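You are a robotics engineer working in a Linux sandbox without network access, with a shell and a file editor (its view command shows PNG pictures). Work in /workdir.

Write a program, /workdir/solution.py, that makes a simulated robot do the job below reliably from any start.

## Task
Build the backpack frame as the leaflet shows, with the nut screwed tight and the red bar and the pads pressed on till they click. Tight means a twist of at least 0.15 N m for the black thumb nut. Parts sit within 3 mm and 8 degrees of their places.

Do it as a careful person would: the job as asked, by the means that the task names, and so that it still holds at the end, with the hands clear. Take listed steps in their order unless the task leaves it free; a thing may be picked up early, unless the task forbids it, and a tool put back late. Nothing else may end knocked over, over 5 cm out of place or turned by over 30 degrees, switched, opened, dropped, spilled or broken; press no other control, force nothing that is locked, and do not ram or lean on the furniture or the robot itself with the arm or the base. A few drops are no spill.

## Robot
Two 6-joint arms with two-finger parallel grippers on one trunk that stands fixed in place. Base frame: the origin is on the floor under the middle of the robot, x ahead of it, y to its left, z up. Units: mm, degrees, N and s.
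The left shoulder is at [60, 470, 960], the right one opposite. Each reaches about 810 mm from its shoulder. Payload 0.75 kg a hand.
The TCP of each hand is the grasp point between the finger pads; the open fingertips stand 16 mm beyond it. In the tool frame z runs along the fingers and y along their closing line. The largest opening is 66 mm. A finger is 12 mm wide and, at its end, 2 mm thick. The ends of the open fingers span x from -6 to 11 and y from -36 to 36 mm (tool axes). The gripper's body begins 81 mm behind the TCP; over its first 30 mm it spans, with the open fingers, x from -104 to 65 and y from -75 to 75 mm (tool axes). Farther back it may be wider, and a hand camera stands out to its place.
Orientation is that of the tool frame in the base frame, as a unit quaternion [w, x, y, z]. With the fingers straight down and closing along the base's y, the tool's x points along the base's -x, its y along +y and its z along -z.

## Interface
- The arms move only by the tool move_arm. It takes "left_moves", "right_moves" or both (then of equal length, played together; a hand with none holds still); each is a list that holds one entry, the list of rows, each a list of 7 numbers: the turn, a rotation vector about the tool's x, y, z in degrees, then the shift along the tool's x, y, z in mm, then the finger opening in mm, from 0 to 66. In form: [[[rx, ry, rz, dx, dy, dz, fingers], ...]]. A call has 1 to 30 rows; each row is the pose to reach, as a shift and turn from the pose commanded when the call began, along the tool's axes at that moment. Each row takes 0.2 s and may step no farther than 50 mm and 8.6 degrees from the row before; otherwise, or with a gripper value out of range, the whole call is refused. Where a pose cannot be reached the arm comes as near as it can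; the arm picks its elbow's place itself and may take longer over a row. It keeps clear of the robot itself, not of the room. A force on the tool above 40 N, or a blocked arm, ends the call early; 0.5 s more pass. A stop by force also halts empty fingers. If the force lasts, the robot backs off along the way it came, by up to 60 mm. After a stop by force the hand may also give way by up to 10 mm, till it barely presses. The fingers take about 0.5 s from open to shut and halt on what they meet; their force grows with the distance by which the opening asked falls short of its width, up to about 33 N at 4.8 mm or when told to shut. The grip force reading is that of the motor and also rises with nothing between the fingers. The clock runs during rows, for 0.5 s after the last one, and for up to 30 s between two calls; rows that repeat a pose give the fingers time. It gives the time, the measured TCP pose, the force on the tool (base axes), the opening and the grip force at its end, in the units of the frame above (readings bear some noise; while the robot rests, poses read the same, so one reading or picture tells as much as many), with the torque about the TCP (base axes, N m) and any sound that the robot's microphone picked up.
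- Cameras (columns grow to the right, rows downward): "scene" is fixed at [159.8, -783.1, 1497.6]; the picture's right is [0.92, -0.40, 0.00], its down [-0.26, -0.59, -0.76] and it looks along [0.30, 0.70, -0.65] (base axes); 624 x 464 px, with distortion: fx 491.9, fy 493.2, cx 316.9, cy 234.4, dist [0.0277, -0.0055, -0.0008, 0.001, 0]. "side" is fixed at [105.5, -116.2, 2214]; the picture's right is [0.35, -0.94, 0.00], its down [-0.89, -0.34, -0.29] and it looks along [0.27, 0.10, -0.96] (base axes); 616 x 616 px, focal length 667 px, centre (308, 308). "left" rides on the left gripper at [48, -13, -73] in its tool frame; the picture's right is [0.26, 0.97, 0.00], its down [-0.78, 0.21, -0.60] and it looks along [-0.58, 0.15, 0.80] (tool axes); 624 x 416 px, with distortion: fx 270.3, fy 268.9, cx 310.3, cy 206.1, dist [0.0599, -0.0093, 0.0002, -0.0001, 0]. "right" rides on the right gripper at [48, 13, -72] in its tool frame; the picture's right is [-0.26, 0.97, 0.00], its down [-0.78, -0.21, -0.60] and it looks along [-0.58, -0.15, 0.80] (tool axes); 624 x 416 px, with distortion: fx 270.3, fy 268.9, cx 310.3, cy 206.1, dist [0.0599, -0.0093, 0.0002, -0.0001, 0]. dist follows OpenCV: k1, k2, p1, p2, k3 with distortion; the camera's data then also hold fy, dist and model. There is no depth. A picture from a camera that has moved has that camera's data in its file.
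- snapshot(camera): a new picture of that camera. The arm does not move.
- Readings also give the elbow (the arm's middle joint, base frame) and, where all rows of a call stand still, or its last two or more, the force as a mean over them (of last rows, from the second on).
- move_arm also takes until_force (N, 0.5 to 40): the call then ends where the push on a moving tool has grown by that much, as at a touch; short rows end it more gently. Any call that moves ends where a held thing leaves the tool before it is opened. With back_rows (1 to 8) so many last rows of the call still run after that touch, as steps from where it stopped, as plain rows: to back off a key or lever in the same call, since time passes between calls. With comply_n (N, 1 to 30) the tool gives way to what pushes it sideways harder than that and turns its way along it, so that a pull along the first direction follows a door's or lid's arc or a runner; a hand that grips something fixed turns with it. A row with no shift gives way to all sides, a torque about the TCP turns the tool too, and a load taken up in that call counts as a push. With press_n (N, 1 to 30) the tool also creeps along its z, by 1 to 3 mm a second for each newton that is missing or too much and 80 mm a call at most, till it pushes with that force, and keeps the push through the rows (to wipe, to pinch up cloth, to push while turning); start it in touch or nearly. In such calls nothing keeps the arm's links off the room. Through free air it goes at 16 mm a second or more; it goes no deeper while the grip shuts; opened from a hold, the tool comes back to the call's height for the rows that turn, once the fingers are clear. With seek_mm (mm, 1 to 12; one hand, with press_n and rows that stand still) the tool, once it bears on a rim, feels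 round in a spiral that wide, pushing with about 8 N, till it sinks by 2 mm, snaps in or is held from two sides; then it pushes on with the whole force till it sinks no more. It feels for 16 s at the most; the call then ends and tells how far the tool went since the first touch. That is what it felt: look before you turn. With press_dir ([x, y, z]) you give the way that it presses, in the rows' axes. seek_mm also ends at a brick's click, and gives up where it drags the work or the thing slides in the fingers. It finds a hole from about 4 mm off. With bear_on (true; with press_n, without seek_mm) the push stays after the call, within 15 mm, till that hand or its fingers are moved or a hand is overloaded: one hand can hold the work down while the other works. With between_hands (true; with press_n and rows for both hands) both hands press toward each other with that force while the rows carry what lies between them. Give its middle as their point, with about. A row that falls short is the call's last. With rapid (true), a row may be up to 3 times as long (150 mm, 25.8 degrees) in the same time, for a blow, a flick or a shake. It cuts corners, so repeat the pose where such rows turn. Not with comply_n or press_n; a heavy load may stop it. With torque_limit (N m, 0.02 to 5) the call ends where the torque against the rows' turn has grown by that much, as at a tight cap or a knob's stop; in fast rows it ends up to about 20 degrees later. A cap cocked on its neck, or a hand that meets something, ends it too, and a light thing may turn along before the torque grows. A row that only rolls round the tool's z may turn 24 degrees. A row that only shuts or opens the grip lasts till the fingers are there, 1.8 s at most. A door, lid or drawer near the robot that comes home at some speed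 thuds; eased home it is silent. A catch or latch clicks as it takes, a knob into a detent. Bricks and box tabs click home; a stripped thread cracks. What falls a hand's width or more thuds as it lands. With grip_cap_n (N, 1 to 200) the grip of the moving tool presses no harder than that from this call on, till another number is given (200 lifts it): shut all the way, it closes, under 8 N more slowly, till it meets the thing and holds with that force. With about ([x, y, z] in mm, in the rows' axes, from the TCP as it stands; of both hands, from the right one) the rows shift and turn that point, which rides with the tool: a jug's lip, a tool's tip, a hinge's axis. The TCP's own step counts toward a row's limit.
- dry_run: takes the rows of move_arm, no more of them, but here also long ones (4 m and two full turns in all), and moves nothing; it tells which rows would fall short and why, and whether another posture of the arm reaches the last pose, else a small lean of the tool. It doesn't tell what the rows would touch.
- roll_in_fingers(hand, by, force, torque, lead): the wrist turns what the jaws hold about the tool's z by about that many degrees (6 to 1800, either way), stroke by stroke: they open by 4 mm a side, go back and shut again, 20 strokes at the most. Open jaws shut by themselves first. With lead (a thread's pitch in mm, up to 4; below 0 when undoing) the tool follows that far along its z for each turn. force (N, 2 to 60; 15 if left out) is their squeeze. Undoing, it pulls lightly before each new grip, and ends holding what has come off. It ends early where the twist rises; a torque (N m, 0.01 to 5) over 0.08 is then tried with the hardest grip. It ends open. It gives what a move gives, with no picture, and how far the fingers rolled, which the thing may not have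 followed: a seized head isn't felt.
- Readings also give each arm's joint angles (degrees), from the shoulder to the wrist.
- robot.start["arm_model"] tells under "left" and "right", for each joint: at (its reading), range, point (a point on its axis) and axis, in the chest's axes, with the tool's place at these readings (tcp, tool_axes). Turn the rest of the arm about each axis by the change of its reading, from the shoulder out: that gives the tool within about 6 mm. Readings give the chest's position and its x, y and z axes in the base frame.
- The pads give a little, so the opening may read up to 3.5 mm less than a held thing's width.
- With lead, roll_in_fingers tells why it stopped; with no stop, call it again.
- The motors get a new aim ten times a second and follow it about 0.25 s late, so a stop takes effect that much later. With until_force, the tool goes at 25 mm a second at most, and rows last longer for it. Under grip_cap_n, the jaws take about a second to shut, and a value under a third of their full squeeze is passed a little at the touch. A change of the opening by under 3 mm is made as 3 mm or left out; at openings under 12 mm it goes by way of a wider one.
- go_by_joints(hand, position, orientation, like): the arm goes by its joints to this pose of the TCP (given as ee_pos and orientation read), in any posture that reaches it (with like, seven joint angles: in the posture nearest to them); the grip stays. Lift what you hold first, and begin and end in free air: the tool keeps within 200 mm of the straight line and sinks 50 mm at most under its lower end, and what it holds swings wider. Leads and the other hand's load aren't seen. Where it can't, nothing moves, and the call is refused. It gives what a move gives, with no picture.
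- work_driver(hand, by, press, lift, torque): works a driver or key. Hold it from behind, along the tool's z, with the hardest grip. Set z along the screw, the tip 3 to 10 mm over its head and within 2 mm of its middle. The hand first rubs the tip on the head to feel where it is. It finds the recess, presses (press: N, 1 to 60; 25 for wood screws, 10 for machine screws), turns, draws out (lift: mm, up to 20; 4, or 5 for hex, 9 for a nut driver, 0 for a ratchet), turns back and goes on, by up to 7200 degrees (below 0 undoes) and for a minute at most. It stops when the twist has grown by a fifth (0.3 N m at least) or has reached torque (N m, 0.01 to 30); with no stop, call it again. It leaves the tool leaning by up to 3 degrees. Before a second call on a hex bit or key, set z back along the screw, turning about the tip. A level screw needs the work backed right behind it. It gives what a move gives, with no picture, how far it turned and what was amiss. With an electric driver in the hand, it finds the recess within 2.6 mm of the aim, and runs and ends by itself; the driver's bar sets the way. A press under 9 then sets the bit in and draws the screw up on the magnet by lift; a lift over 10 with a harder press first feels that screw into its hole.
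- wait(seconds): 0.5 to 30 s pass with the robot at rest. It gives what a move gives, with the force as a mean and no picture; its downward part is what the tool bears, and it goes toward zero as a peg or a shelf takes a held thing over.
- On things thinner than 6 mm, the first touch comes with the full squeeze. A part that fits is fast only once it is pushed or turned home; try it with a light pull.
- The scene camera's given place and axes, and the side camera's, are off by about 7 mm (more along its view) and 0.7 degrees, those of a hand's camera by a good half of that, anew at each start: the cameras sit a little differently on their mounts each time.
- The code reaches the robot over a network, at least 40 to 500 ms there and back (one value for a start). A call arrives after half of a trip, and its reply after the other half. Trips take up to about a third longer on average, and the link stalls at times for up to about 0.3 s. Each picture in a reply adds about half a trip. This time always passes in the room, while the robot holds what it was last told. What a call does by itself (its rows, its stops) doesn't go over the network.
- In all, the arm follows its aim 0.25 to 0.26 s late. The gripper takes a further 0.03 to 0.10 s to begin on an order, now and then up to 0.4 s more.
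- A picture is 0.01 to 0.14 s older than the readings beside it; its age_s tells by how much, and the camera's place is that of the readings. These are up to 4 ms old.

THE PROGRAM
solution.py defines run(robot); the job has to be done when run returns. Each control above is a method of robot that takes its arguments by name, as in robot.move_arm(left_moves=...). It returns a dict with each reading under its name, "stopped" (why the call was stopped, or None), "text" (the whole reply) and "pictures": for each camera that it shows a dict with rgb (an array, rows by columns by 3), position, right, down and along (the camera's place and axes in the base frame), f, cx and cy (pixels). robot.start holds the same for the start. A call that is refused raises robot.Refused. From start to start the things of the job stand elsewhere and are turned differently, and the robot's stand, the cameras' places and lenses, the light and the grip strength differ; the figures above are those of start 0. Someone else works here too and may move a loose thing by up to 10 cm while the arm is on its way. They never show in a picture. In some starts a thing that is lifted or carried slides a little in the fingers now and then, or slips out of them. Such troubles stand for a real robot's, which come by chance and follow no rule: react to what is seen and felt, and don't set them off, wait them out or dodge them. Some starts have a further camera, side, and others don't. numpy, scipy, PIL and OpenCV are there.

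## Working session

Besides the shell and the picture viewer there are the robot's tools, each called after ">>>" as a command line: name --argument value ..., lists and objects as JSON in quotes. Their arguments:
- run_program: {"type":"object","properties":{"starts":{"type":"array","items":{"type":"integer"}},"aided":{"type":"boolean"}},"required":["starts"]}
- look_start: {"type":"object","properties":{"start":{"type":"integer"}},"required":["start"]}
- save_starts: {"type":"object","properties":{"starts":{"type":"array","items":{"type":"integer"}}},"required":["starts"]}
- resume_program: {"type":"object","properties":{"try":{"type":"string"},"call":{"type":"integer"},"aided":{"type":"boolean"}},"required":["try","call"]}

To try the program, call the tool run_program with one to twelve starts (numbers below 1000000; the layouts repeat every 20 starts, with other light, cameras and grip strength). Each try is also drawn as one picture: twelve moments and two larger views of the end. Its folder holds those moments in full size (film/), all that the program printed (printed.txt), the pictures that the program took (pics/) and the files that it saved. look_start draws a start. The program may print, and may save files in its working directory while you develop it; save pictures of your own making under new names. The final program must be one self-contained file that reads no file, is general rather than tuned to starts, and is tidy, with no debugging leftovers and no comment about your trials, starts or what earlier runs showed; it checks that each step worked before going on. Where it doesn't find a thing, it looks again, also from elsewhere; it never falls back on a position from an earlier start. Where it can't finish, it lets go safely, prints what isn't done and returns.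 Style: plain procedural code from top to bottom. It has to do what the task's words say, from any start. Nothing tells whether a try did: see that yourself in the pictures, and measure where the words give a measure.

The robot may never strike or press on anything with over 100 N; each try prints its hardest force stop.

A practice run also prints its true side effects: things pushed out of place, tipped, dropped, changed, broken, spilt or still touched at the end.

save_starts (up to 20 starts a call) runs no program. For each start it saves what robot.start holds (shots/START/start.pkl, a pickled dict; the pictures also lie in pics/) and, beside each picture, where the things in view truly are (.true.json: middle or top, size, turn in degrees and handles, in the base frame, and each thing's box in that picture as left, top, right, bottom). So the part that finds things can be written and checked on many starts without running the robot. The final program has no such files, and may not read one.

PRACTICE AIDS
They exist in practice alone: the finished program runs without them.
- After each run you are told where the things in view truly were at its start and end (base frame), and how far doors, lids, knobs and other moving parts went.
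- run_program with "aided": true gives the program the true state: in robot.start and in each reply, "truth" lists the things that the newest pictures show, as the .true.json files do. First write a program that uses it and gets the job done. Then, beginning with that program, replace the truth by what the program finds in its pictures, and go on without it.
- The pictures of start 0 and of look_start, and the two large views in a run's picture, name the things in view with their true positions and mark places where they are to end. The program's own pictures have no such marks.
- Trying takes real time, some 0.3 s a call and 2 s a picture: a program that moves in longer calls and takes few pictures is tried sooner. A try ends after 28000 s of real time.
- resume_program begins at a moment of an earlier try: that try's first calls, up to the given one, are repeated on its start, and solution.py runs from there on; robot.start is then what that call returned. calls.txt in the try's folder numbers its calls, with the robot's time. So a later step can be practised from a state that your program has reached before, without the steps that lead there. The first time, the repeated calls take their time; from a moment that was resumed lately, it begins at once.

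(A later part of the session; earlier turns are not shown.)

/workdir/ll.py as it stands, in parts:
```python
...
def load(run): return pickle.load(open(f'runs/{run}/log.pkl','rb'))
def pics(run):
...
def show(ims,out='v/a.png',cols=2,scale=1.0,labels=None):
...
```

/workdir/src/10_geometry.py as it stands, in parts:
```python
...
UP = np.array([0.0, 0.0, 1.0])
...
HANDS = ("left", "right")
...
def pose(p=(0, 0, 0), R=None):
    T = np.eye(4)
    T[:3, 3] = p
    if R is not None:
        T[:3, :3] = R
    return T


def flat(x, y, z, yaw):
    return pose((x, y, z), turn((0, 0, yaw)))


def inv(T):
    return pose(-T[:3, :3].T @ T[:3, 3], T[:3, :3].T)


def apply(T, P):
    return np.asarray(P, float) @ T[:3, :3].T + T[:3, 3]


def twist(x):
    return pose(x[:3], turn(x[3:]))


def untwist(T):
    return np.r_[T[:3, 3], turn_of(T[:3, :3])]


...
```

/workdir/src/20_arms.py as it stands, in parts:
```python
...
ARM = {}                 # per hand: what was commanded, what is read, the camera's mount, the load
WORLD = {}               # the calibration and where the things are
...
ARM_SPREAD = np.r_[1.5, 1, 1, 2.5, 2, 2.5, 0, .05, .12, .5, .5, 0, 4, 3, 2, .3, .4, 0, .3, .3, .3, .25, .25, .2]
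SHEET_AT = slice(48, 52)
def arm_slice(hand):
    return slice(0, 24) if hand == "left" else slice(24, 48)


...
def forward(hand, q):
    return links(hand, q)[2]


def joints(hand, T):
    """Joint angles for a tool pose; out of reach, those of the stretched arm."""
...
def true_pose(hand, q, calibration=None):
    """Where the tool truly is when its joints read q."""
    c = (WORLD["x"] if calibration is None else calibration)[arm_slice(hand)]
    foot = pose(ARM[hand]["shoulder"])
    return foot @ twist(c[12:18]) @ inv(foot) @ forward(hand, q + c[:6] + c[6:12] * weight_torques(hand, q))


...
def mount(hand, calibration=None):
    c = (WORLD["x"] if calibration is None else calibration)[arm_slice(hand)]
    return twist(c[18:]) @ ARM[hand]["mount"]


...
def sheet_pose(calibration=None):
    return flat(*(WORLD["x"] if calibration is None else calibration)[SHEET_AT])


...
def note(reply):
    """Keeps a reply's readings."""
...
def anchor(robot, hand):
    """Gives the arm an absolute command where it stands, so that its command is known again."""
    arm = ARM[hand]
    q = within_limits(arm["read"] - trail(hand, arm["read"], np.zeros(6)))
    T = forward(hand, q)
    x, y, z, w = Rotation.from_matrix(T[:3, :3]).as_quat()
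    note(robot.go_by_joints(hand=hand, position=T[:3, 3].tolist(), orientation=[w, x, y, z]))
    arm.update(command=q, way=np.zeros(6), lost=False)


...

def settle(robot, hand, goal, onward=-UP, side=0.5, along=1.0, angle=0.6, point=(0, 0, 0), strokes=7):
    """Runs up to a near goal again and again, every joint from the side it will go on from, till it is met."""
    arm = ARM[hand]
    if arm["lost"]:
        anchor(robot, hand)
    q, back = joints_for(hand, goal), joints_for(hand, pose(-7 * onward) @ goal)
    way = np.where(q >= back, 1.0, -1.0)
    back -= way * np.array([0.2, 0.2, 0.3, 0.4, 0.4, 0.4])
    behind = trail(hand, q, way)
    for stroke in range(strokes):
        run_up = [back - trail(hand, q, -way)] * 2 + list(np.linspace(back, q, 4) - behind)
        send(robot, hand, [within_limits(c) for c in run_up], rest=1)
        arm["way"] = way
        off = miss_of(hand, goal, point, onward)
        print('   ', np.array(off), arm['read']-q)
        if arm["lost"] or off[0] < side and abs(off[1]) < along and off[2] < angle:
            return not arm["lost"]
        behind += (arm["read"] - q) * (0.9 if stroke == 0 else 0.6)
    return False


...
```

View /workdir/v/a.png

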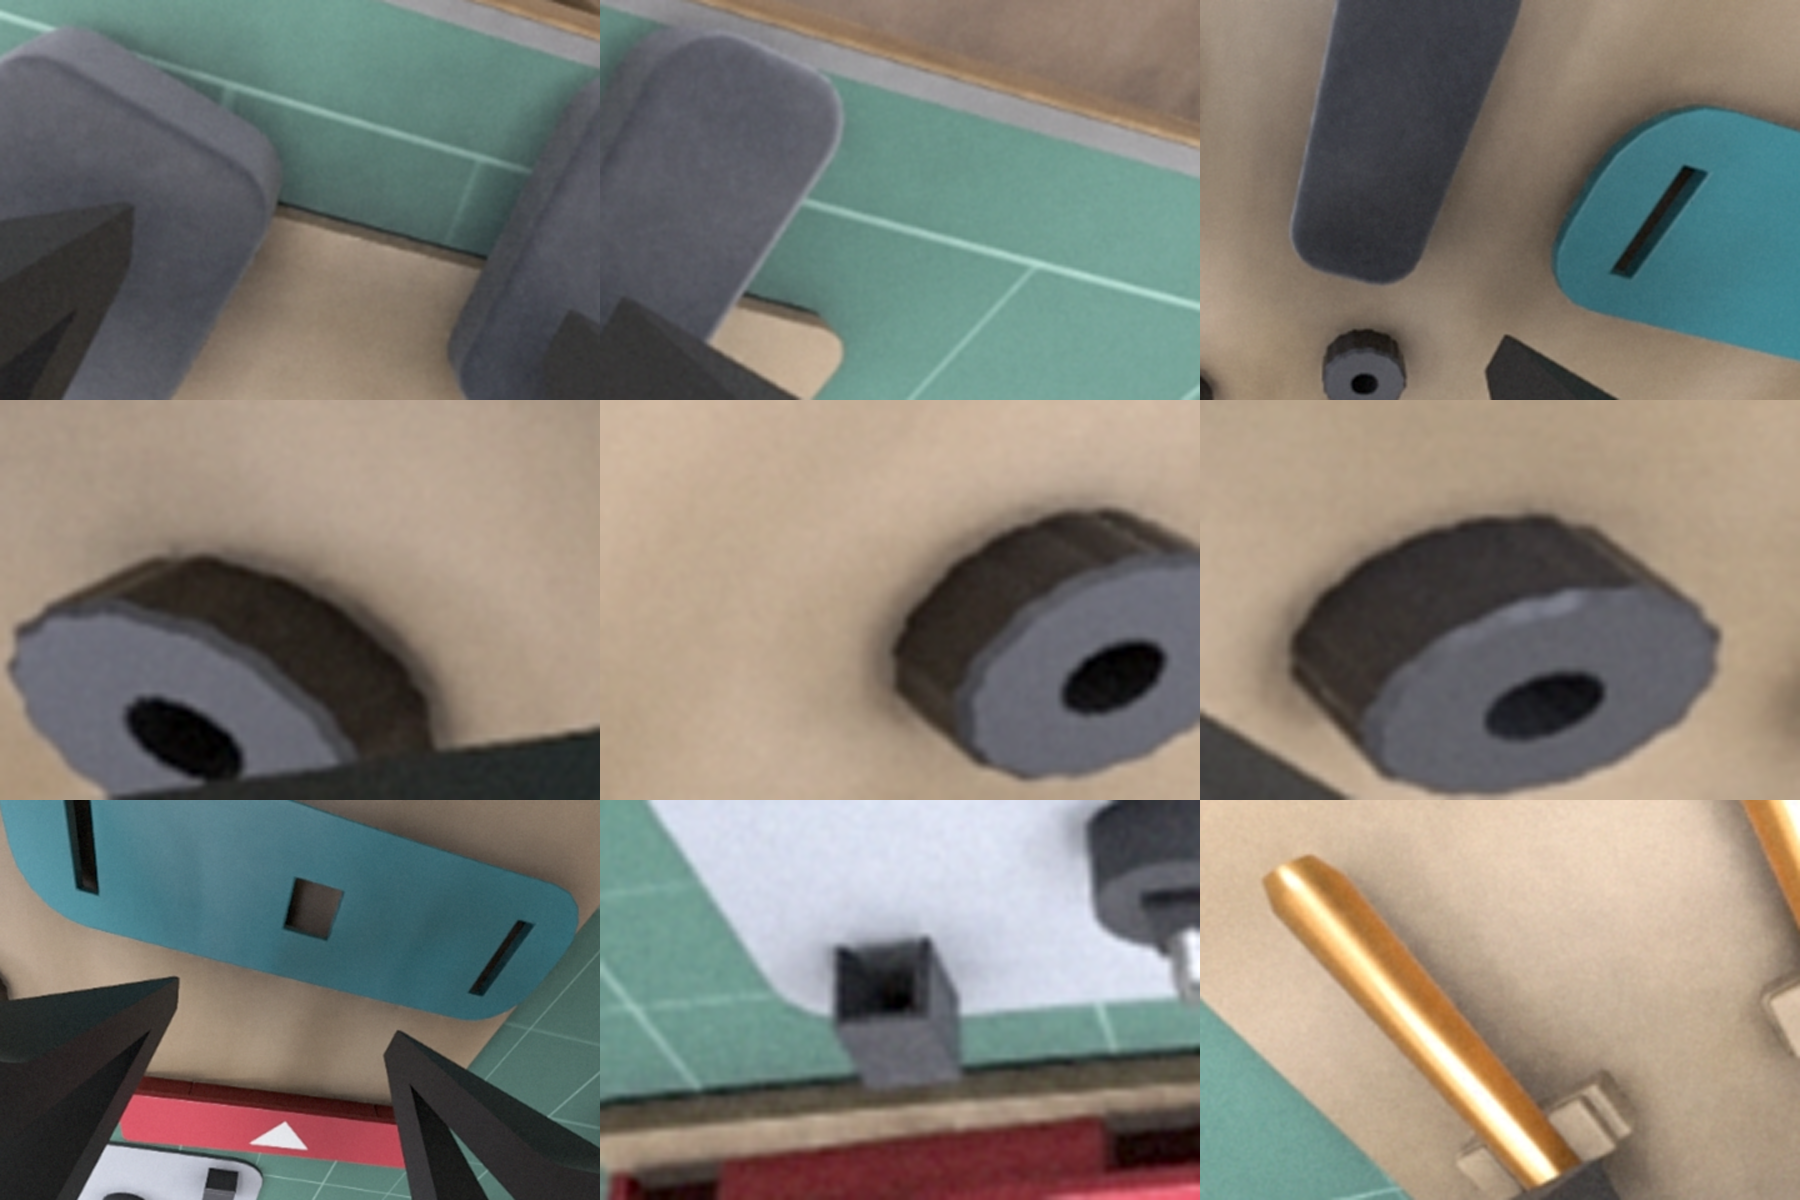

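```bash
cd /workdir && sed -i "/print('   ', np.array(off)/d; s/(0.9 if stroke == 0 else 0.6)/(0.8 if stroke == 0 else 0.35)/; s/side=0.5, along=1.0, angle=0.6/side=0.7, along=1.0, angle=0.7/" src/20_arms.py && cat > src/30_shapes.py <<'E'
# ---------------------------------------------------------------- shapes

def ring(a, b, r, z, at=(0, 0)):
    """Corners of a rounded a x b rectangle at height z."""
    arc = np.radians(np.linspace(0, 90, 7)) if r > 0 else np.zeros(1)
    corners = [np.c_[sx * (a / 2 - r) + r * np.cos(arc + k * np.pi / 2), sy * (b / 2 - r) + r * np.sin(arc + k * np.pi / 2)]
               for k, (sx, sy) in enumerate(((1, 1), (-1, 1), (-1, -1), (1, -1)))]
    return np.c_[np.vstack(corners) + at, np.full(4 * len(arc), z)]


def disc(d, z, at=(0, 0), n=24):
    w = np.arange(n) * 2 * np.pi / n
    return np.c_[at[0] + d / 2 * np.cos(w), at[1] + d / 2 * np.sin(w), np.full(n, z)]


def solid(look, *rings, unseen=None):
    """A convex piece; look names the contrast at its outline, unseen picks edges that show none."""
    V = np.vstack(rings)
    hull = ConvexHull(V)
    faces = hull.equations[:, :3]
    pairs = [(np.delete(tri, k), faces[[i, j]]) for i, (tri, beside) in enumerate(zip(hull.simplices, hull.neighbors))
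             for k, j in enumerate(beside) if j > i and faces[i] @ faces[j] < 0.99999]
    ends, normals = np.array([p[0] for p in pairs]), np.array([p[1] for p in pairs])
    keep = ~unseen(V[ends]) if unseen else np.ones(len(ends), bool)
    return dict(look=look, V=V, ends=ends[keep], normals=normals[keep], planes=np.unique(hull.equations.round(5), axis=0))


def box(look, a, b, low, high, at=(0, 0), r=0, unseen=None):
    return solid(look, ring(a, b, r, low, at), ring(a, b, r, high, at), unseen=unseen)


def mark(look, V):
    """A flat figure on a top face."""
    V = np.asarray(V, float)
    ends = np.c_[np.arange(len(V)), np.roll(np.arange(len(V)), -1)]
    ends = ends[np.linalg.norm(V[ends[:, 1]] - V[ends[:, 0]], axis=1) > 1e-6]
    out = np.cross(V[ends[:, 1]] - V[ends[:, 0]], UP)
    return dict(look=look, V=V, ends=ends, out=out / np.linalg.norm(out, axis=1, keepdims=True))


def sheet_shape():
    """Origin in the middle of the top face, x toward the pegs."""
    def sill(E):
        return (np.abs(E[:, :, 2]).max(1) < 0.01) & (np.abs(E[:, 0, 0] - E[:, 1, 0]) < 0.01)

    shape = [mark("light", ring(300, 180, 22, 0)), box("dark", 7.6, 29.9, 0, 6.9, (-18, 0)),
             solid("dark", disc(32, 0, (-82, 0)), disc(32, 13.1, (-82, 0))),
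             solid(None, disc(17, 13, (-82, 0), 8), disc(9, 28, (-82, 0), 8))]
    for s in (-1, 1):
        peg = (122, 28 * s)
        shape += [box("dark", 28.9, 19.3, 0, 15, (-126.6, 62 * s), unseen=sill),
                  box("dark", 21.8, 19.3, 0, 15, (11, 62 * s), unseen=sill), box("dark", 29.9, 7.6, 0, 6.9, (62, 27 * s)),
                  solid("dark", disc(6.9, 0, peg, 12), disc(6.9, 9.6, peg, 12), disc(4.8, 11, peg, 12))]
    return shape


def finger(opening, side, back):
    """Corners of one finger from its tip to the tool's z = back."""
    tip = np.array([[-1.67, 0, 15.7], [8.28, 0, 15.7], [8.28, 1.78, 15.7], [-1.67, 1.78, 15.7]])
    far = np.array([[-14.21, 3.42, -20], [15.52, 3.42, -20], [15.52, 17.19, -20], [-14.21, 17.19, -20]])
    return (np.vstack([tip, tip + (15.7 - back) / 35.7 * (far - tip)]) + (0, opening / 2, 0)) * (1, side, 1)


def knuckle(opening, side):
    a = np.radians(np.arange(-30, 121, 15))
    x, z = np.r_[13.5 + 15 * np.cos(a), 22.5, -15, -15], np.r_[-52.5 + 15 * np.sin(a), -75, -75, -52.5]
    return np.vstack([np.c_[x, np.full(len(x), side * (opening / 2 + y)), z] for y in (14, 26)])


E
cat > src/40_vision.py <<'E'
# ---------------------------------------------------------------- fitting outlines in pictures

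# Mixes of red, green and blue that are higher inside a piece than around it.
CONTRAST = dict(dark=[(-.33, -.33, -.33)], light=[(1, 0, 0)], white=[(0, 1, 0)], red=[(1, -1.3, 0)], teal=[(-1.1, 0, 1)],
                hole=[(1, -.5, -.5), (0, -.5, -.5)], copper=[(1, 0, -1.4)], foam=[(0, -1.6, .8)], black=[(0, -1, 0), (1, -1, 0)])


def project(view, P):
    x, y = P[..., 0] / P[..., 2], P[..., 1] / P[..., 2]
    k1, k2, p1, p2, k3 = view["dist"]
    r = np.minimum(x * x + y * y, 3.0)
    g = 1 + r * (k1 + r * (k2 + r * k3))
    return np.stack([view["f"] * (x * g + 2 * p1 * x * y + p2 * (r + 2 * x * x)) + view["cx"],
                     view["fy"] * (y * g + p1 * (r + 2 * y * y) + 2 * p2 * x * y) + view["cy"]], -1)


def in_sight(view, C):
    """Pixels of the camera-frame points C, and which of them are in the picture and clear of the fingers."""
    uv = project(view, np.maximum(C, (-np.inf, -np.inf, 1)))
    height, width = view["hidden"].shape
    u, v = np.clip(uv[..., 0] + 0.5, 0, width - 1).astype(int), np.clip(uv[..., 1] + 0.5, 0, height - 1).astype(int)
    return uv, (C[..., 2] > 20) & ~view["hidden"][v, u], (v, u)


def hidden_by_fingers(view, camera_on_tool, opening):
    mask = np.zeros(view["rgb"].shape[:2], np.uint8)
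    t = np.linspace(0, 1, 12)[:, None, None, None]
    for V in [finger(opening, s, -72) for s in (-1, 1)] + [knuckle(opening, s) for s in (-1, 1)]:
        C = apply(inv(camera_on_tool), (V[:, None] * t + V[None] * (1 - t)).reshape(-1, 3))
        cv2.fillConvexPoly(mask, cv2.convexHull(project(view, C[C[:, 2] > 3]).round().astype(np.int32)), 1)
    return cv2.dilate(mask, cv2.getStructuringElement(cv2.MORPH_ELLIPSE, (9, 9))) > 0


def view_of(picture, gains=(1, 1, 1)):
    view = dict(picture, dist=np.array(picture.get("dist", np.zeros(5)), float), fy=picture.get("fy", picture["f"]))
    axes = np.array([picture["right"], picture["down"], picture["along"]]).T
    view["told"] = pose(picture["position"], Rotation.from_matrix(axes).as_matrix())
    colour = picture["rgb"].astype(np.float32) * np.float32(gains)
    view["colour"] = colour / np.float32(np.percentile(colour[::4, ::4].mean(2), 90))
    view["hidden"] = np.pad(np.zeros(np.subtract(colour.shape[:2], 8), bool), 4, constant_values=True)
    return view


def entry(piece, eye, P):
    """Where the rays from eye to P (at 1) enter a convex piece; inf where they miss it."""
    a = piece["planes"][:, :3] @ eye + piece["planes"][:, 3]
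    b = (P - eye) @ piece["planes"][:, :3].T
    t = -a / np.where(b == 0, 1e-12, b)
    first, last = np.where(b < 0, t, 0).max(1), np.where(b >= 0, t, np.inf).min(1)
    return np.where(first < last, first, np.inf)


def outline(view, shape, T, others=(), gap=5.0):
    """Samples of the visible outline of a shape at T; others are (shape, pose) that may hide it. Camera frame."""
    eye, rows = inv(T)[:3, 3], []
    for k, piece in enumerate(shape):
        E = piece["V"][piece["ends"]]
        if "planes" in piece:
            facing = ((eye - E[:, 0])[:, None] * piece["normals"]).sum(2)
            edges, out = np.flatnonzero(facing[:, 0] * facing[:, 1] < 0), piece["normals"].sum(1)
        else:
            edges, out = np.flatnonzero(eye[2] > E[:, 0, 2]), piece["out"]
        if piece["look"] is None or not len(edges):
            continue
        E, C = E[edges], apply(T, E[edges])
        z = np.maximum(C[..., 2], 25)
        length = np.minimum(np.linalg.norm(C[:, 0, :2] / z[:, :1] - C[:, 1, :2] / z[:, 1:], axis=1) * view["f"], 900)
        n = np.maximum(np.round(length / gap), 1).astype(int)
        i = np.repeat(np.arange(len(E)), n)
        t = (np.arange(len(i)) - (np.cumsum(n) - n)[i] + 0.5) / n[i]
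        t = t * z[i, 0] / (t * z[i, 0] + (1 - t) * z[i, 1])
        d = E[i, 1] - E[i, 0]
        rows.append(np.c_[E[i, 0] + t[:, None] * d, d, out[edges][i], np.minimum(length / n / gap, 1)[i], np.full(len(i), k), edges[i], t])
    S = np.vstack(rows)
    S = S[in_sight(view, apply(T, S[:, :3]))[1]]
    P, d, owner = S[:, :3], S[:, 3:6] / np.linalg.norm(S[:, 3:6], axis=1, keepdims=True), S[:, 10].astype(int)
    C, looks = apply(T, P), np.array([str(piece["look"]) for piece in shape])[owner]
    aside = np.cross(d, P - eye)
    aside *= np.sign((aside * S[:, 6:9]).sum(1, keepdims=True)) / (np.linalg.norm(aside, axis=1, keepdims=True) + 1e-9)
    aside *= C[:, 2:] * 2.5 / view["f"]
    clear = np.ones(len(S), bool)
    for k, piece in enumerate(shape):
        if "planes" in piece:
            t = entry(piece, eye, P + aside)
            clear &= (owner == k) | ~((t < 0.98) | np.isfinite(t) & (looks == piece["look"]))
    for other, where in others:
        X = inv(where) @ T
        for piece in other:
            if "planes" in piece:
                t = entry(piece, apply(X, eye), apply(X, np.vstack([P + aside, P - aside]))).reshape(2, -1).min(0)
                clear &= ~((t < 1) | np.isfinite(t) & (looks == piece["look"]))
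    uv = project(view, C)
    normal = (project(view, apply(T, P + 0.1 * d)) - uv)[:, ::-1] * (1, -1)
    normal /= np.linalg.norm(normal, axis=1, keepdims=True) + 1e-12
    normal *= np.sign((normal * (project(view, apply(T, P + aside)) - uv)).sum(1, keepdims=True))
    return dict(P=P[clear], uv=uv[clear], normal=normal[clear], weight=S[clear, 9], look=looks[clear], owner=owner[clear], edge=S[clear, 11].astype(int), t=S[clear, 12])


def slopes(view, o, reach):
    """The fall of contrast along each sample's normal, in half pixels up to reach either way."""
    s = np.arange(-reach - 2, reach + 2.01, 0.5)
    along = o["normal"][:, ::-1] * (-1, 1)
    uv = o["uv"][:, None] + s[:, None] * o["normal"][:, None]
    colour = sum(cv2.remap(view["colour"], np.float32(uv + k * along[:, None]), None, cv2.INTER_LINEAR,
                           borderMode=cv2.BORDER_REPLICATE) for k in (-1, 0, 1))
    fall = (colour[:, :-4] + colour[:, 1:-3] - colour[:, 3:-1] - colour[:, 4:]) / 6
    g = np.zeros(fall.shape[:2], np.float32)
    for look in set(o["look"]):
        g[o["look"] == look] = (fall[o["look"] == look] @ np.transpose(CONTRAST[look])).max(2)
    return s[2:-2], g


def find_edges(view, o, reach):
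    """Each sample's distance to the nearest good edge, in pixels, and how clear that edge is."""
    s, g = slopes(view, o, reach)
    peak = np.zeros_like(g)
    peak[:, 1:-1] = np.where((g[:, 1:-1] >= g[:, :-2]) & (g[:, 1:-1] > g[:, 2:]), g[:, 1:-1], 0)
    k = np.clip(np.argmax(np.sqrt(np.maximum(peak, 0)) * np.exp(-0.5 * (s / reach) ** 2), 1), 1, len(s) - 2)
    i = np.arange(len(k))
    a, b, c = g[i, k - 1], g[i, k], g[i, k + 1]
    return s[k] + 0.25 * np.clip((a - c) / np.minimum(a - 2 * b + c, -1e-9), -1, 1), np.clip((peak[i, k] - 0.02) / 0.06, 0, 1)


def jacobian(view, o, T, x):
    """Pixels along the normals per unit of the twist x, for a shape at T @ twist(x)."""
    base = project(view, apply(T @ twist(x), o["P"]))
    return np.array([((project(view, apply(T @ twist(x + d), o["P"])) - base) * o["normal"]).sum(1)
                     for d in 0.01 * np.eye(6)]).T / 0.01


def rough_twists(view, shape, T, spread, others, keep):
    """The most promising twists, found by trying many against blurred edges."""
    o = outline(view, shape, T, others, gap=7)
    if len(o["P"]) < 8:
        return []
    J, root, rng = jacobian(view, o, T, np.zeros(6)), np.linalg.cholesky(spread), np.random.default_rng(0)
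    J = J @ root
    s, g = slopes(view, o, int(np.clip(2.5 * np.linalg.norm(J, axis=1).max(), 6, 70)))
    X = rng.normal(size=(1500, 6))
    for blur, scatter in ((5, 0.35), (3, 0.15), (2, 0.07), (1, 0)):
        soft = cv2.GaussianBlur(cv2.dilate(np.clip(g, 0, 0.2), np.ones((1, 2 * blur + 1))), (0, 1), blur * 1.5)
        k = np.clip(np.round((X @ J.T - s[0]) * 2).astype(int), 0, len(s) - 1)
        best = X[np.argsort(0.001 * (X ** 2).sum(1) - soft[np.arange(len(g)), k] @ o["weight"] / o["weight"].sum())[:25]]
        X = np.repeat(best, 60, 0) + rng.normal(size=X.shape) * scatter * rng.random((len(X), 1))
    return list(best[:keep] @ root.T)


def refine(view, shape, T, spread, others, x):
    prior = np.linalg.inv(spread)
    for reach in (8, 5, 3, 2, 2):
        o = outline(view, shape, T @ twist(x), others)
        if len(o["P"]) < 8:
            return None
        (off, clear), J, step = find_edges(view, o, reach), jacobian(view, o, T, x), np.zeros(6)
        for scale in (reach, reach / 2, reach / 3, reach / 3):
            w = clear * o["weight"] / (1 + ((off - J @ step) / scale) ** 2) ** 2 / (reach / 2) ** 2
            information = J.T @ (w[:, None] * J) + prior
            step = np.linalg.solve(information, J.T @ (w * off) - prior @ x)
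        x = x + step
    met = (np.abs(off - J @ step) < 1.0) * clear * o["weight"]
    return dict(T=T @ twist(x), x=x, met=met.sum(), share=met.sum() / o["weight"].sum(), surprise=x @ prior @ x, o=o, r=off - J @ step, q=clear,
                spread=np.linalg.inv(information))


def fit(view, shape, T, spread, others=(), tries=2):
    """The shape's pose in the camera frame near T, given the covariance spread of its twist; None if out of sight."""
    starts = [np.zeros(6)] + rough_twists(view, shape, T, spread, others, tries)
    found = [f for f in (refine(view, shape, T, spread, others, x) for x in starts) if f]
    return max(found, key=lambda f: f["met"] * f["share"] - 0.3 * f["surprise"], default=None)


def spread_of(*deviations):
    return np.diag(np.square(deviations, dtype=float))


def carried(spread, T):
    """The covariance of a twist in one frame, seen as a twist of the frame T within it."""
    A = np.array([untwist(inv(T) @ twist(d) @ T) for d in 0.001 * np.eye(6)]).T / 0.001
    return A @ spread @ A.T


E
cat > src/50_looking.py <<'E'
# ---------------------------------------------------------------- cameras and calibration

def set_up(robot):
    """Reads the start and finds each hand camera's mount from the fingers in its picture."""
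    WORLD.update(x=np.zeros(52), P=spread_of(*ARM_SPREAD, *ARM_SPREAD, 50, 50, 1, 20), parts=[], sheet=sheet_shape())
    WORLD["x"][SHEET_AT] = (0, 0, 743, 0)
    start = robot.start
    for hand in HANDS:
        shoulder = np.round(start["chest position"]) + start["arm_model"][hand]["point"][1]
        ARM[hand] = dict(shoulder=shoulder, opening=66.0, lost=True, way=np.zeros(6), gains=np.ones(3), holds=None)
    note(start)
    for hand in HANDS:
        arm, view = ARM[hand], view_of(start["pictures"][hand])
        arm["told mount"] = inv(forward(hand, arm["read"])) @ view["told"]
        tips = [solid("dark", finger(arm["width"], s, -20), unseen=lambda E: E[:, :, 2].max(1) < 0) for s in (-1, 1)]
        told = inv(arm["told mount"])
        found = fit(view, tips, told, carried(spread_of(2.5, 2.5, 4, 0.4, 0.4, 0.4), told), tries=4)
        arm["mount"] = inv(found["T"] if found and found["share"] > 0.4 else told)


def view_from(hand, picture):
    arm = ARM[hand]
    view = view_of(picture, arm["gains"])
    view.update(hand=hand, q=joints(hand, view["told"] @ inv(arm["told mount"])))
    view["hidden"] |= hidden_by_fingers(view, arm["mount"], arm["width"])
    return view


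def look(robot, hand):
    view = view_from(hand, robot.snapshot(camera=hand)["pictures"][hand])
    ARM[hand]["read"] = view["q"]
    return view


def camera(view, calibration=None):
    return true_pose(view["hand"], view["q"], calibration) @ mount(view["hand"], calibration)


def doubt_sheet(shift, angle):
    """The sheet may have slid by about so much."""
    WORLD["P"][SHEET_AT, SHEET_AT] += spread_of(shift, shift, 0.05, angle)


def fit_sheet(view):
    """Fits the sheet where the calibration expects it, without adopting the result."""
    x = WORLD["x"]
    T = inv(camera(view)) @ sheet_pose()
    J = np.zeros((6, 52))
    for k in np.r_[arm_slice(view["hand"]), SHEET_AT]:
        d = x + 0.001 * np.eye(52)[k]
        J[:, k] = untwist(inv(T) @ inv(camera(view, d)) @ sheet_pose(d)) / 0.001
    spread = J @ WORLD["P"] @ J.T + carried(spread_of(0.25, 0.25, 0.25, 0.08, 0.08, 0.08), T)
    found = fit(view, WORLD["sheet"], T, spread, in_the_way(view), tries=3)
    return found and dict(found, gain=WORLD["P"] @ J.T @ np.linalg.inv(spread), before=spread)


def adopt_sheet(found):
    """A Kalman step on both the arm's calibration and the sheet's place."""
    if not found or found["share"] < 0.6 or found["met"] < 30:
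        return False
    WORLD["x"] += found["gain"] @ found["x"]
    WORLD["P"] -= found["gain"] @ (found["before"] - found["spread"]) @ found["gain"].T
    WORLD["P"] = (WORLD["P"] + WORLD["P"].T) / 2
    return True


def in_the_way(view, but=None):
    return []


E
cat > dev.py <<'E'
import glob,pickle,sys,time,ll,json
for f in sorted(glob.glob('/workdir/src/*.py')): exec(compile(open(f).read(),f,'exec'))
np.set_printoptions(suppress=True,linewidth=180,precision=2,floatmode='fixed',sign=' ')
class Stub: pass
def boot(n):
    r=Stub(); r.start=pickle.load(open(f'/workdir/shots/{n%20}/start.pkl','rb')); set_up(r); return r
def draw(view,res,im=None,k=1):
    if im is None: im=cv2.resize((255*(view['rgb']/255.)**0.7).astype(np.uint8),None,fx=k,fy=k,interpolation=cv2.INTER_CUBIC)
    if res is None: return im
    o=res['o']; uv=project(view,apply(res['T'],o['P']))
    for p,r,q in zip(uv,res['r'],res['q']):
        c=(0,255,0) if abs(r)<1 and q>.3 else (255,0,0)
        cv2.circle(im,(int((p[0]+.5)*k*8-4),int((p[1]+.5)*k*8-4)),int(5+2*k),c,-1,cv2.LINE_AA,3)
    return im
E
cat > t.py <<'E'
exec(open('dev.py').read())
t=time.time(); boot(10); print(time.time()-t,[untwist(inv(ARM[h]['told mount'])@ARM[h]['mount']) for h in HANDS])
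P=ll.pics('004_start10')
WORLD['x'][SHEET_AT]=(470,30,743,-90); WORLD['P'][SHEET_AT,SHEET_AT]=spread_of(3,3,1,1)
for k in [f'right_{i}' for i in (2,0,1,3,4,5,6,7,8,9,10,11,12,13,17)]+[f'left_{i}' for i in (0,1,2,3,4,5,6,7,8,13,17,18)]:
    p=P[k]; h=p['cam']; ARM[h]['width']=p['read'][h+'_gripper_width']; v=view_from(h,p)
    if k=='right_7': doubt_sheet(3,1)
    t=time.time(); f=fit_sheet(v); ok=adopt_sheet(f)
    print(k,ok,f and (round(f['met']),round(f['share'],2),round(f['surprise'],1),f['x']),WORLD['x'][SHEET_AT],round(time.time()-t,2))
print(WORLD['x'][:24],WORLD['x'][24:48],sep='\n')
pickle.dump(WORLD['x'],open('x004.pkl','wb'))
E
python t.py
```

```text
0.18137264251708984 [array([ 0.61, -2.96, -2.76, -0.10,  0.09, -0.08]), array([-0.93,  2.55,  4.12, -0.34, -0.02, -0.03])]
right_2 True (348, np.float64(0.97), np.float64(0.5), array([ 0.23,  0.85,  3.45, -1.09,  0.63, -1.33])) [470.10  29.96 743.03 -90.05] 0.13
right_0 True (185, np.float64(1.0), np.float64(1.3), array([ 0.84,  1.35, -0.01,  0.11, -0.17, -0.09])) [470.27  30.43 743.03 -90.29] 0.09
right_1 True (230, np.float64(0.99), np.float64(0.8), array([-0.30, -0.79,  0.21, -0.09,  0.06,  0.02])) [470.30  30.17 743.11 -89.98] 0.09
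right_3 True (246, np.float64(0.94), np.float64(0.9), array([-0.28, -0.33,  0.24,  0.03,  0.03,  0.04])) [470.27  30.14 743.15 -90.00] 0.1
right_4 True (221, np.float64(0.95), np.float64(1.9), array([-0.80, -0.29,  0.26, -0.01,  0.08,  0.14])) [470.10  30.04 743.07 -89.97] 0.1
right_5 True (105, np.float64(0.89), np.float64(0.9), array([-0.08, -0.28, -0.31, -0.05,  0.00,  0.07])) [470.07  29.97 743.08 -89.93] 0.08
right_6 True (172, np.float64(0.95), np.float64(1.6), array([-0.12, -0.07,  0.09, -0.11,  0.02,  0.06])) [470.16  30.04 743.01 -89.89] 0.09
right_7 True (164, np.float64(0.95), np.float64(7.0), array([-5.30, -5.24,  0.14, -0.03, -0.03,  0.70])) [465.05  35.33 743.01 -89.20] 0.1
right_8 True (227, np.float64(1.0), np.float64(0.4), array([ 0.04, -0.23,  0.07,  0.03,  0.02, -0.01])) [464.96  35.27 743.04 -89.24] 0.1
right_9 True (168, np.float64(0.99), np.float64(0.3), array([ 0.20,  0.00, -0.10,  0.01, -0.02, -0.01])) [464.97  35.18 743.05 -89.25] 0.1
right_10 True (158, np.float64(1.0), np.float64(1.5), array([-0.17,  0.15, -0.24, -0.04, -0.00, -0.07])) [465.00  35.19 743.06 -89.25] 0.09
right_11 True (274, np.float64(1.0), np.float64(1.0), array([ 0.46, -0.24, -0.11, -0.05, -0.02,  0.03])) [465.00  35.07 743.02 -89.27] 0.12
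right_12 True (238, np.float64(0.99), np.float64(0.5), array([-0.02, -0.24, -0.06, -0.03,  0.00, -0.02])) [464.99  35.08 742.99 -89.28] 0.11
right_13 True (90, np.float64(1.0), np.float64(0.5), array([-0.31,  0.12,  0.24,  0.02,  0.03,  0.02])) [464.94  35.09 743.04 -89.28] 0.08
right_17 True (121, np.float64(0.93), np.float64(0.9), array([ 0.34,  0.23, -0.87,  0.02, -0.08, -0.02])) [464.97  35.02 743.05 -89.29] 0.09
left_0 True (256, np.float64(1.0), np.float64(2.1), array([-6.99,  1.91, -2.14, -0.11,  1.87,  0.29])) [465.90  34.00 743.12 -89.39] 0.11
left_1 True (282, np.float64(0.99), np.float64(2.4), array([ 1.38, -1.45,  0.27, -0.24, -0.02, -0.07])) [467.00  33.89 743.02 -89.58] 0.11
left_2 True (384, np.float64(0.98), np.float64(4.1), array([ 0.68, -0.94, -0.23,  0.01, -0.02, -0.03])) [466.48  33.76 743.07 -89.47] 0.14
left_3 True (227, np.float64(0.93), np.float64(3.6), array([-1.16,  0.32, -0.09,  0.06,  0.02,  0.11])) [466.76  33.86 743.19 -89.53] 0.11
left_4 True (214, np.float64(1.0), np.float64(0.5), array([-0.11, -0.04,  0.22,  0.03,  0.01, -0.02])) [466.90  33.80 743.24 -89.55] 0.1
left_5 True (290, np.float64(1.0), np.float64(5.4), array([ 0.73,  0.35,  0.86,  0.07, -0.10,  0.07])) [466.59  33.78 743.20 -89.49] 0.11
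left_6 True (205, np.float64(0.95), np.float64(4.9), array([ 0.91, -0.50,  0.21, -0.09, -0.03, -0.14])) [466.53  33.80 743.09 -89.52] 0.1
left_7 True (301, np.float64(1.0), np.float64(4.0), array([-0.04, -0.83, -0.04, -0.04,  0.00,  0.03])) [466.28  33.87 743.12 -89.47] 0.11
left_8 True (203, np.float64(0.99), np.float64(0.3), array([ 0.14, -0.15,  0.00, -0.03, -0.02, -0.02])) [466.32  33.88 743.12 -89.48] 0.11
left_13 True (93, np.float64(1.0), np.float64(1.5), array([-0.63,  0.35, -0.49,  0.03,  0.11,  0.01])) [466.26  33.94 743.16 -89.48] 0.08
left_17 True (177, np.float64(0.98), np.float64(0.7), array([-0.13, -0.16,  0.01,  0.05,  0.00, -0.03])) [466.30  33.91 743.12 -89.48] 0.09
left_18 True (165, np.float64(0.99), np.float64(0.2), array([-0.20, -0.09, -0.23,  0.01,  0.03, -0.02])) [466.25  33.94 743.13 -89.47] 0.09
[ 0.63  0.39  0.16 -2.03 -1.68  1.74  0.00  0.00 -0.00  0.01  0.19  0.00 -1.95  0.91 -0.40  0.11 -0.57  0.00  1.03 -0.52 -0.18 -0.01  0.02  0.01]
[ 0.13  0.06  0.41 -0.74 -0.88 -0.82  0.00  0.01 -0.05 -0.05  0.03  0.00 -0.82  0.33 -0.14 -0.26 -0.37  0.00  0.16 -0.26 -0.15 -0.09  0.16 -0.00]
```

```bash
cd /workdir && cat > ba.py <<'E'
def pts(B,o):
    P=np.zeros((len(o['t']),3))
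    for k in set(o['owner']):
        m=o['owner']==k; E=B[1][k]['V'][B[0][k]['ends'][o['edge'][m]]]
        P[m]=E[:,0]+o['t'][m,None]*(E[:,1]-E[:,0])
    return P
def bundle(make,par,free,items,reaches=(6,4,3,3,2,2,2),psig=3.0):
    """items: dict(view,T (cam<-part),group,sigma); one twist per group (in part frame) plus a small one per view"""
    par=dict(par); p0=np.array([par[k] for k in free]); G={}
    for i,it in enumerate(items): it['g']=G.setdefault(it.get('group',i),len(G)); it.setdefault('T0',it['T'])
    nG=len(G); X=np.zeros((nG+len(items),6)); S=np.tile([.3,.3,.3,.1,.1,.1],(len(X),1))
    for it in items: S[it['g']]=it['sigma']
    for reach in reaches:
        B0,Bs=make(par),[make({**par,k:par[k]+0.02}) for k in free]; D=[]
        for i,it in enumerate(items):
            x=X[it['g']]+X[nG+i]; v=it['view']; T=it['T0']@twist(x); o=outline(v,B0,T,it.get('others',())); off,q=find_edges(v,o,reach)
            J=jacobian(v,o,it['T0'],x); base=project(v,apply(T,o['P']))
            Js=np.array([((project(v,apply(T,pts((B0,B),o)))-base)*o['normal']).sum(1)/0.02 for B in Bs]).T
            D.append([np.c_[Js,J,J],off,q*o['weight'],off.copy(),o,q,np.r_[np.arange(len(free)),len(free)+6*it['g']+np.arange(6),len(free)+6*(nG+i)+np.arange(6)]])
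        n=len(free)
        for c in (reach,reach/2,reach/3,reach/3):
            H=np.diag(np.r_[np.ones(n)/psig**2,1/S.ravel()**2]); b=-H@np.r_[np.array([par[k] for k in free])-p0,X.ravel()]
            for A,off,q,r,o,_,ix in D:
                w=q/(1+(r/c)**2)**2; H[np.ix_(ix,ix)]+=A.T@(w[:,None]*A); b[ix]+=A.T@(w*off)
            dx=np.linalg.solve(H,b)
            for d in D: d[3]=d[1]-d[0]@dx[d[6]]
        for k,d in zip(free,dx): par[k]+=d
        X+=dx[n:].reshape(-1,6)
    for i,it in enumerate(items):
        it['x']=X[it['g']]+X[nG+i]; it['T']=it['T0']@twist(it['x']); it['res']=dict(T=it['T'],o=D[i][4],r=D[i][3],q=D[i][5])
    r=np.concatenate([d[3] for d in D]); print('inl',np.mean(abs(r)<1).round(3),'rms',np.sqrt(np.mean(r[abs(r)<1]**2)).round(3))
    sd=np.sqrt(np.diag(np.linalg.inv(H)))[:n]*.5
    print(', '.join(f'{k}={par[k]:.2f}({s:.2f})' for k,s in zip(free,sd)))
    return par
def along_x(V): return V[:,[2,0,1]]
MAKE=dict(
 bar=(lambda p:[box('red',p['a'],p['b'],0,p['h'],r=p['r']),mark('white',[(0,-p['t0'],p['h']),(p['tw'],p['t1'],p['h']),(-p['tw'],p['t1'],p['h'])])],dict(a=156,b=34,h=16,r=3,t0=9,t1=7,tw=10)),
 plate=(lambda p:[box('teal',p['a'],p['b'],0,p['h'],r=p['r']),mark('hole',ring(p['k'],p['k'],0,p['h']))]+[mark('hole',ring(p['sa'],p['sb'],0,p['h'],(s*p['sx'],0))) for s in(-1,1)],dict(a=170,b=48,h=5,r=20,k=15,sa=5,sb=26,sx=68)),
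 nut=(lambda p:[solid('black',disc(p['d'],0),disc(p['d'],p['h']-p['c']),disc(p['d']-2*p['c'],p['h'])),mark('dark',disc(p['k'],p['h'],n=12))],dict(d=25,h=12,c=.5,k=8)),
 shoulder=(lambda p:[solid('foam',ring(p['a'],p['b'],p['r'],0),ring(p['a'],p['b'],p['r'],p['h']-p['cz']),ring(p['a']-2*p['c'],p['b']-2*p['c'],p['r']-p['c'],p['h']))],dict(a=66,b=32,h=18,r=10,c=2,cz=2)),
 stay=(lambda p:[solid('copper',*[along_x(disc(d,x,n=16)) for d,x in((p['e'],-p['l']),(p['d'],p['t']-p['l']),(p['d'],p['l']-p['t']),(p['e'],p['l']))])],dict(d=10,e=6,l=125,t=6)))
MAKE['lumbar']=(MAKE['shoulder'][0],dict(a=74,b=46,h=22,r=12,c=2,cz=2))
E
cat > t.py <<'E'
exec(open('dev.py').read()); exec(open('ba.py').read())
boot(10); P=ll.pics('004_start10'); WORLD['x']=pickle.load(open('x004.pkl','rb'))
tr=json.load(open(glob.glob('shots/10/pics/*scene*.true.json')[0]))['things']
for t in tr: print(t)
V={}
for k,p in P.items():
    h=p['cam']; ARM[h]['width']=p['read'][h+'_gripper_width']; V[k]=view_from(h,p)
def T_of(t):
    n=t['name']; c=t['centre']; y=t['yaw']
    if 'stay' in n: return 'stay',flat(*c,y-90)
    kind=[k for k in MAKE if k in n][0]
    return kind,flat(c[0],c[1],t['foot_top_z'][0],y+(90 if kind in('bar','plate','lumbar') else 0))
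things=[T_of(t) for t in tr if 'board' not in t['name'] and 'sheet' not in t['name'] and 'leaflet' not in t['name']]
sh=lambda k:MAKE[k][0](MAKE[k][1])
ims={}
for kind in MAKE:
    items=[]
    for g,(k,T) in enumerate(things):
        if k!=kind: continue
        T=pose((-2,2,0))@T; loc=[]
        for name in ([f'right_{i}' for i in(14,15,16,17,18)] if kind=='stay' else [f'left_{i}' for i in(0,4,13,14,15,16,17,18,19)]):
            v=V[name]; C=inv(camera(v)); others=[(sh(k2),C@T2) for j,(k2,T2) in enumerate(things) if j!=g]
            f=fit(v,sh(kind),C@T,spread_of(3,3,1,1,1,2),others)
            if f and f['share']>.5 and f['met']>12: loc.append((f['met'],inv(C)@f['T'],v,others,name)); print(kind,name,round(f['met']),round(f['share'],2),f['x'])
        Tb=max(loc,key=lambda l:l[0])[1]
        items+=[dict(view=v,T=inv(camera(v))@Tb,group=g,sigma=[3,3,1,1,1,2],others=o,name=n) for _,_,v,o,n in loc]
    mk,par=MAKE[kind]; bundle(mk,par,list(par),items)
    for it in items:
        ims[it['name']]=draw(it['view'],it['res'],ims.get(it['name']))
    print({it['g']:(camera(it['view'])@it['T'])[:3,3] for it in items})
ll.show(list(ims.values())[:12],cols=3,labels=list(ims))
E
python t.py
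```

```text
{'name': 'frame stay', 'centre': [501.0, -360.0, 761.0], 'size': [10.0, 10.0, 250.0], 'yaw': 103.0, 'tilt': 90, 'foot_top_z': [755.0, 767.0], 'box': [318, 131, 407, 154]}
{'name': 'frame stay', 'centre': [514.0, -419.0, 761.0], 'size': [10.0, 10.0, 250.0], 'yaw': 103.0, 'tilt': 90, 'foot_top_z': [755.0, 767.0], 'box': [324, 117, 387, 133]}
{'name': 'teal hip plate', 'centre': [530.0, 350.0, 758.0], 'size': [48.0, 170.0, 5.0], 'yaw': -90.0, 'tilt': 0, 'foot_top_z': [756.0, 761.0], 'box': [165, 330, 240, 380]}
{'name': 'red top bar', 'centre': [547.0, 244.0, 756.0], 'size': [34.0, 156.0, 16.0], 'yaw': 95.0, 'tilt': 0, 'foot_top_z': [748.0, 764.0], 'box': [189, 292, 250, 332]}
{'name': 'black thumb nut', 'centre': [413.0, 286.0, 754.0], 'size': [26.0, 24.0, 12.0], 'yaw': -169.0, 'tilt': 0, 'foot_top_z': [748.0, 760.0], 'box': [260, 349, 272, 362]}
{'name': 'shoulder pad', 'centre': [398.0, 353.0, 757.0], 'size': [66.0, 32.0, 18.0], 'yaw': -90.0, 'tilt': 0, 'foot_top_z': [748.0, 766.0], 'box': [241, 368, 269, 402]}
{'name': 'shoulder pad', 'centre': [306.0, 343.0, 755.0], 'size': [66.0, 32.0, 18.0], 'yaw': 174.0, 'tilt': 11, 'foot_top_z': [740.0, 771.0], 'box': [281, 387, 314, 417]}
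{'name': 'lumbar pad', 'centre': [330.0, 254.0, 759.0], 'size': [46.0, 74.0, 22.0], 'yaw': 74.0, 'tilt': 0, 'foot_top_z': [748.0, 770.0], 'box': [289, 341, 327, 378]}
{'name': 'pad board', 'centre': [470.0, 305.0, 748.0], 'size': [180.0, 310.0, 16.0], 'yaw': -90.0, 'tilt': 0, 'foot_top_z': [740.0, 756.0], 'box': [155, 291, 322, 423]}
{'name': 'backpack frame sheet', 'centre': [470.0, 30.0, 755.0], 'size': [300.0, 180.0, 31.0], 'yaw': -90.0, 'tilt': 0, 'foot_top_z': [740.0, 771.0], 'box': [239, 203, 361, 322]}
bar left_0 25 0.65 [-5.53  4.77  0.08 -0.04 -0.43  0.14]
bar left_4 32 0.53 [-1.74  1.63  0.31 -0.07 -0.39 -0.14]
bar left_13 73 0.82 [-6.03  4.04 -1.35  1.26 -1.16 -0.42]
bar left_14 50 0.59 [-5.72  4.24 -0.72  0.20 -0.95 -1.71]
bar left_15 30 0.71 [ 1.06  5.46  0.13 -0.15  0.51  0.28]
bar left_16 34 0.61 [-2.93  2.49  0.82  0.06 -0.84 -0.85]
bar left_17 19 0.9 [-4.87  3.64  0.41 -0.09 -0.52 -2.50]
bar left_18 85 0.88 [-0.29  6.79 -2.65 -4.19  0.24  0.17]
bar left_19 101 0.93 [-4.93  3.06  0.36  0.02 -0.65 -0.07]Traceback (most recent call last):
  File "/workdir/t.py", line 25, in <module>
    Tb=max(loc,key=lambda l:l[0])[1]
       ~~~^^^^^^^^^^^^^^^^^^^^^^^
ValueError: max() iterable argument is empty
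```

View /workdir/v/a.png

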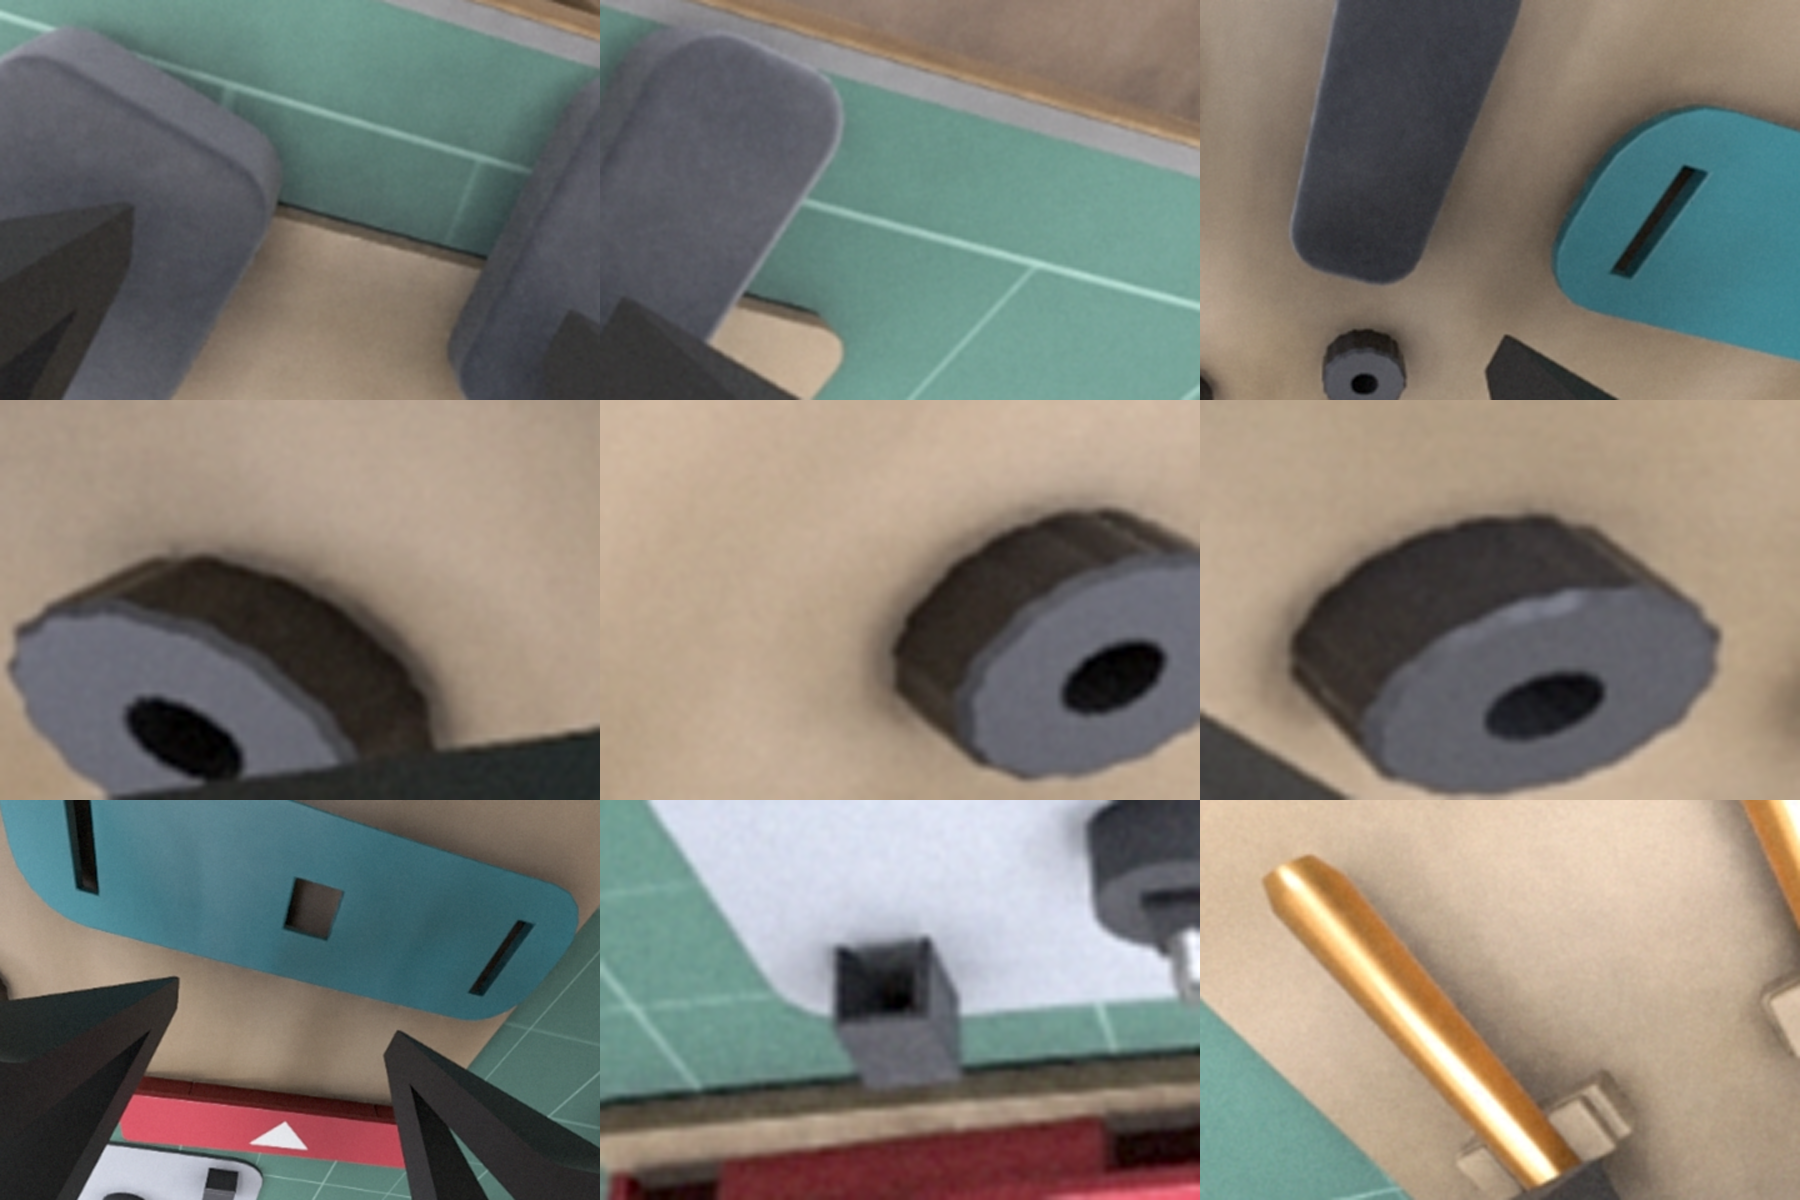

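```bash
cd /workdir && sed -i "s/f=fit(v,sh(kind),C@T,spread_of(3,3,1,1,1,2),others)/f=fit(v,sh(kind),C@T,spread_of(6,6,1,1,1,3) if g!=6 else spread_of(6,6,3,6,6,4),others,tries=4)/; s/f\['share'\]>.5 and/f['share']>.3 and/; s/sigma=\[3,3,1,1,1,2\]/sigma=[3,3,1,1,1,2] if g!=6 else [3,3,3,5,5,3]/" t.py && python t.py | tail -n +11
```

```text
bar left_0 25 0.65 [-5.81  4.81  0.02  0.03 -0.13 -0.06]
bar left_4 33 0.53 [-4.64  1.40 -0.23  0.12 -0.74  0.13]
bar left_13 77 0.86 [-6.18  4.16 -1.63  1.41 -1.01 -0.37]
bar left_14 46 0.56 [-5.88  4.98 -1.07  0.27 -0.73 -1.98]
bar left_15 30 0.71 [ 1.12  5.53  0.07 -0.11  0.56  0.29]
bar left_16 34 0.6 [-4.25  2.94  0.27  0.04 -0.70 -0.77]
bar left_17 19 0.91 [-5.46  4.36 -0.07  0.01 -0.33 -2.21]
bar left_18 85 0.88 [-0.42  7.37 -3.12 -3.90  0.25  0.18]
bar left_19 103 0.93 [-4.96  3.08  0.44  0.05 -0.61 -0.08]Traceback (most recent call last):
  File "/workdir/t.py", line 25, in <module>
    Tb=max(loc,key=lambda l:l[0])[1]
       ~~~^^^^^^^^^^^^^^^^^^^^^^^
ValueError: max() iterable argument is empty
```

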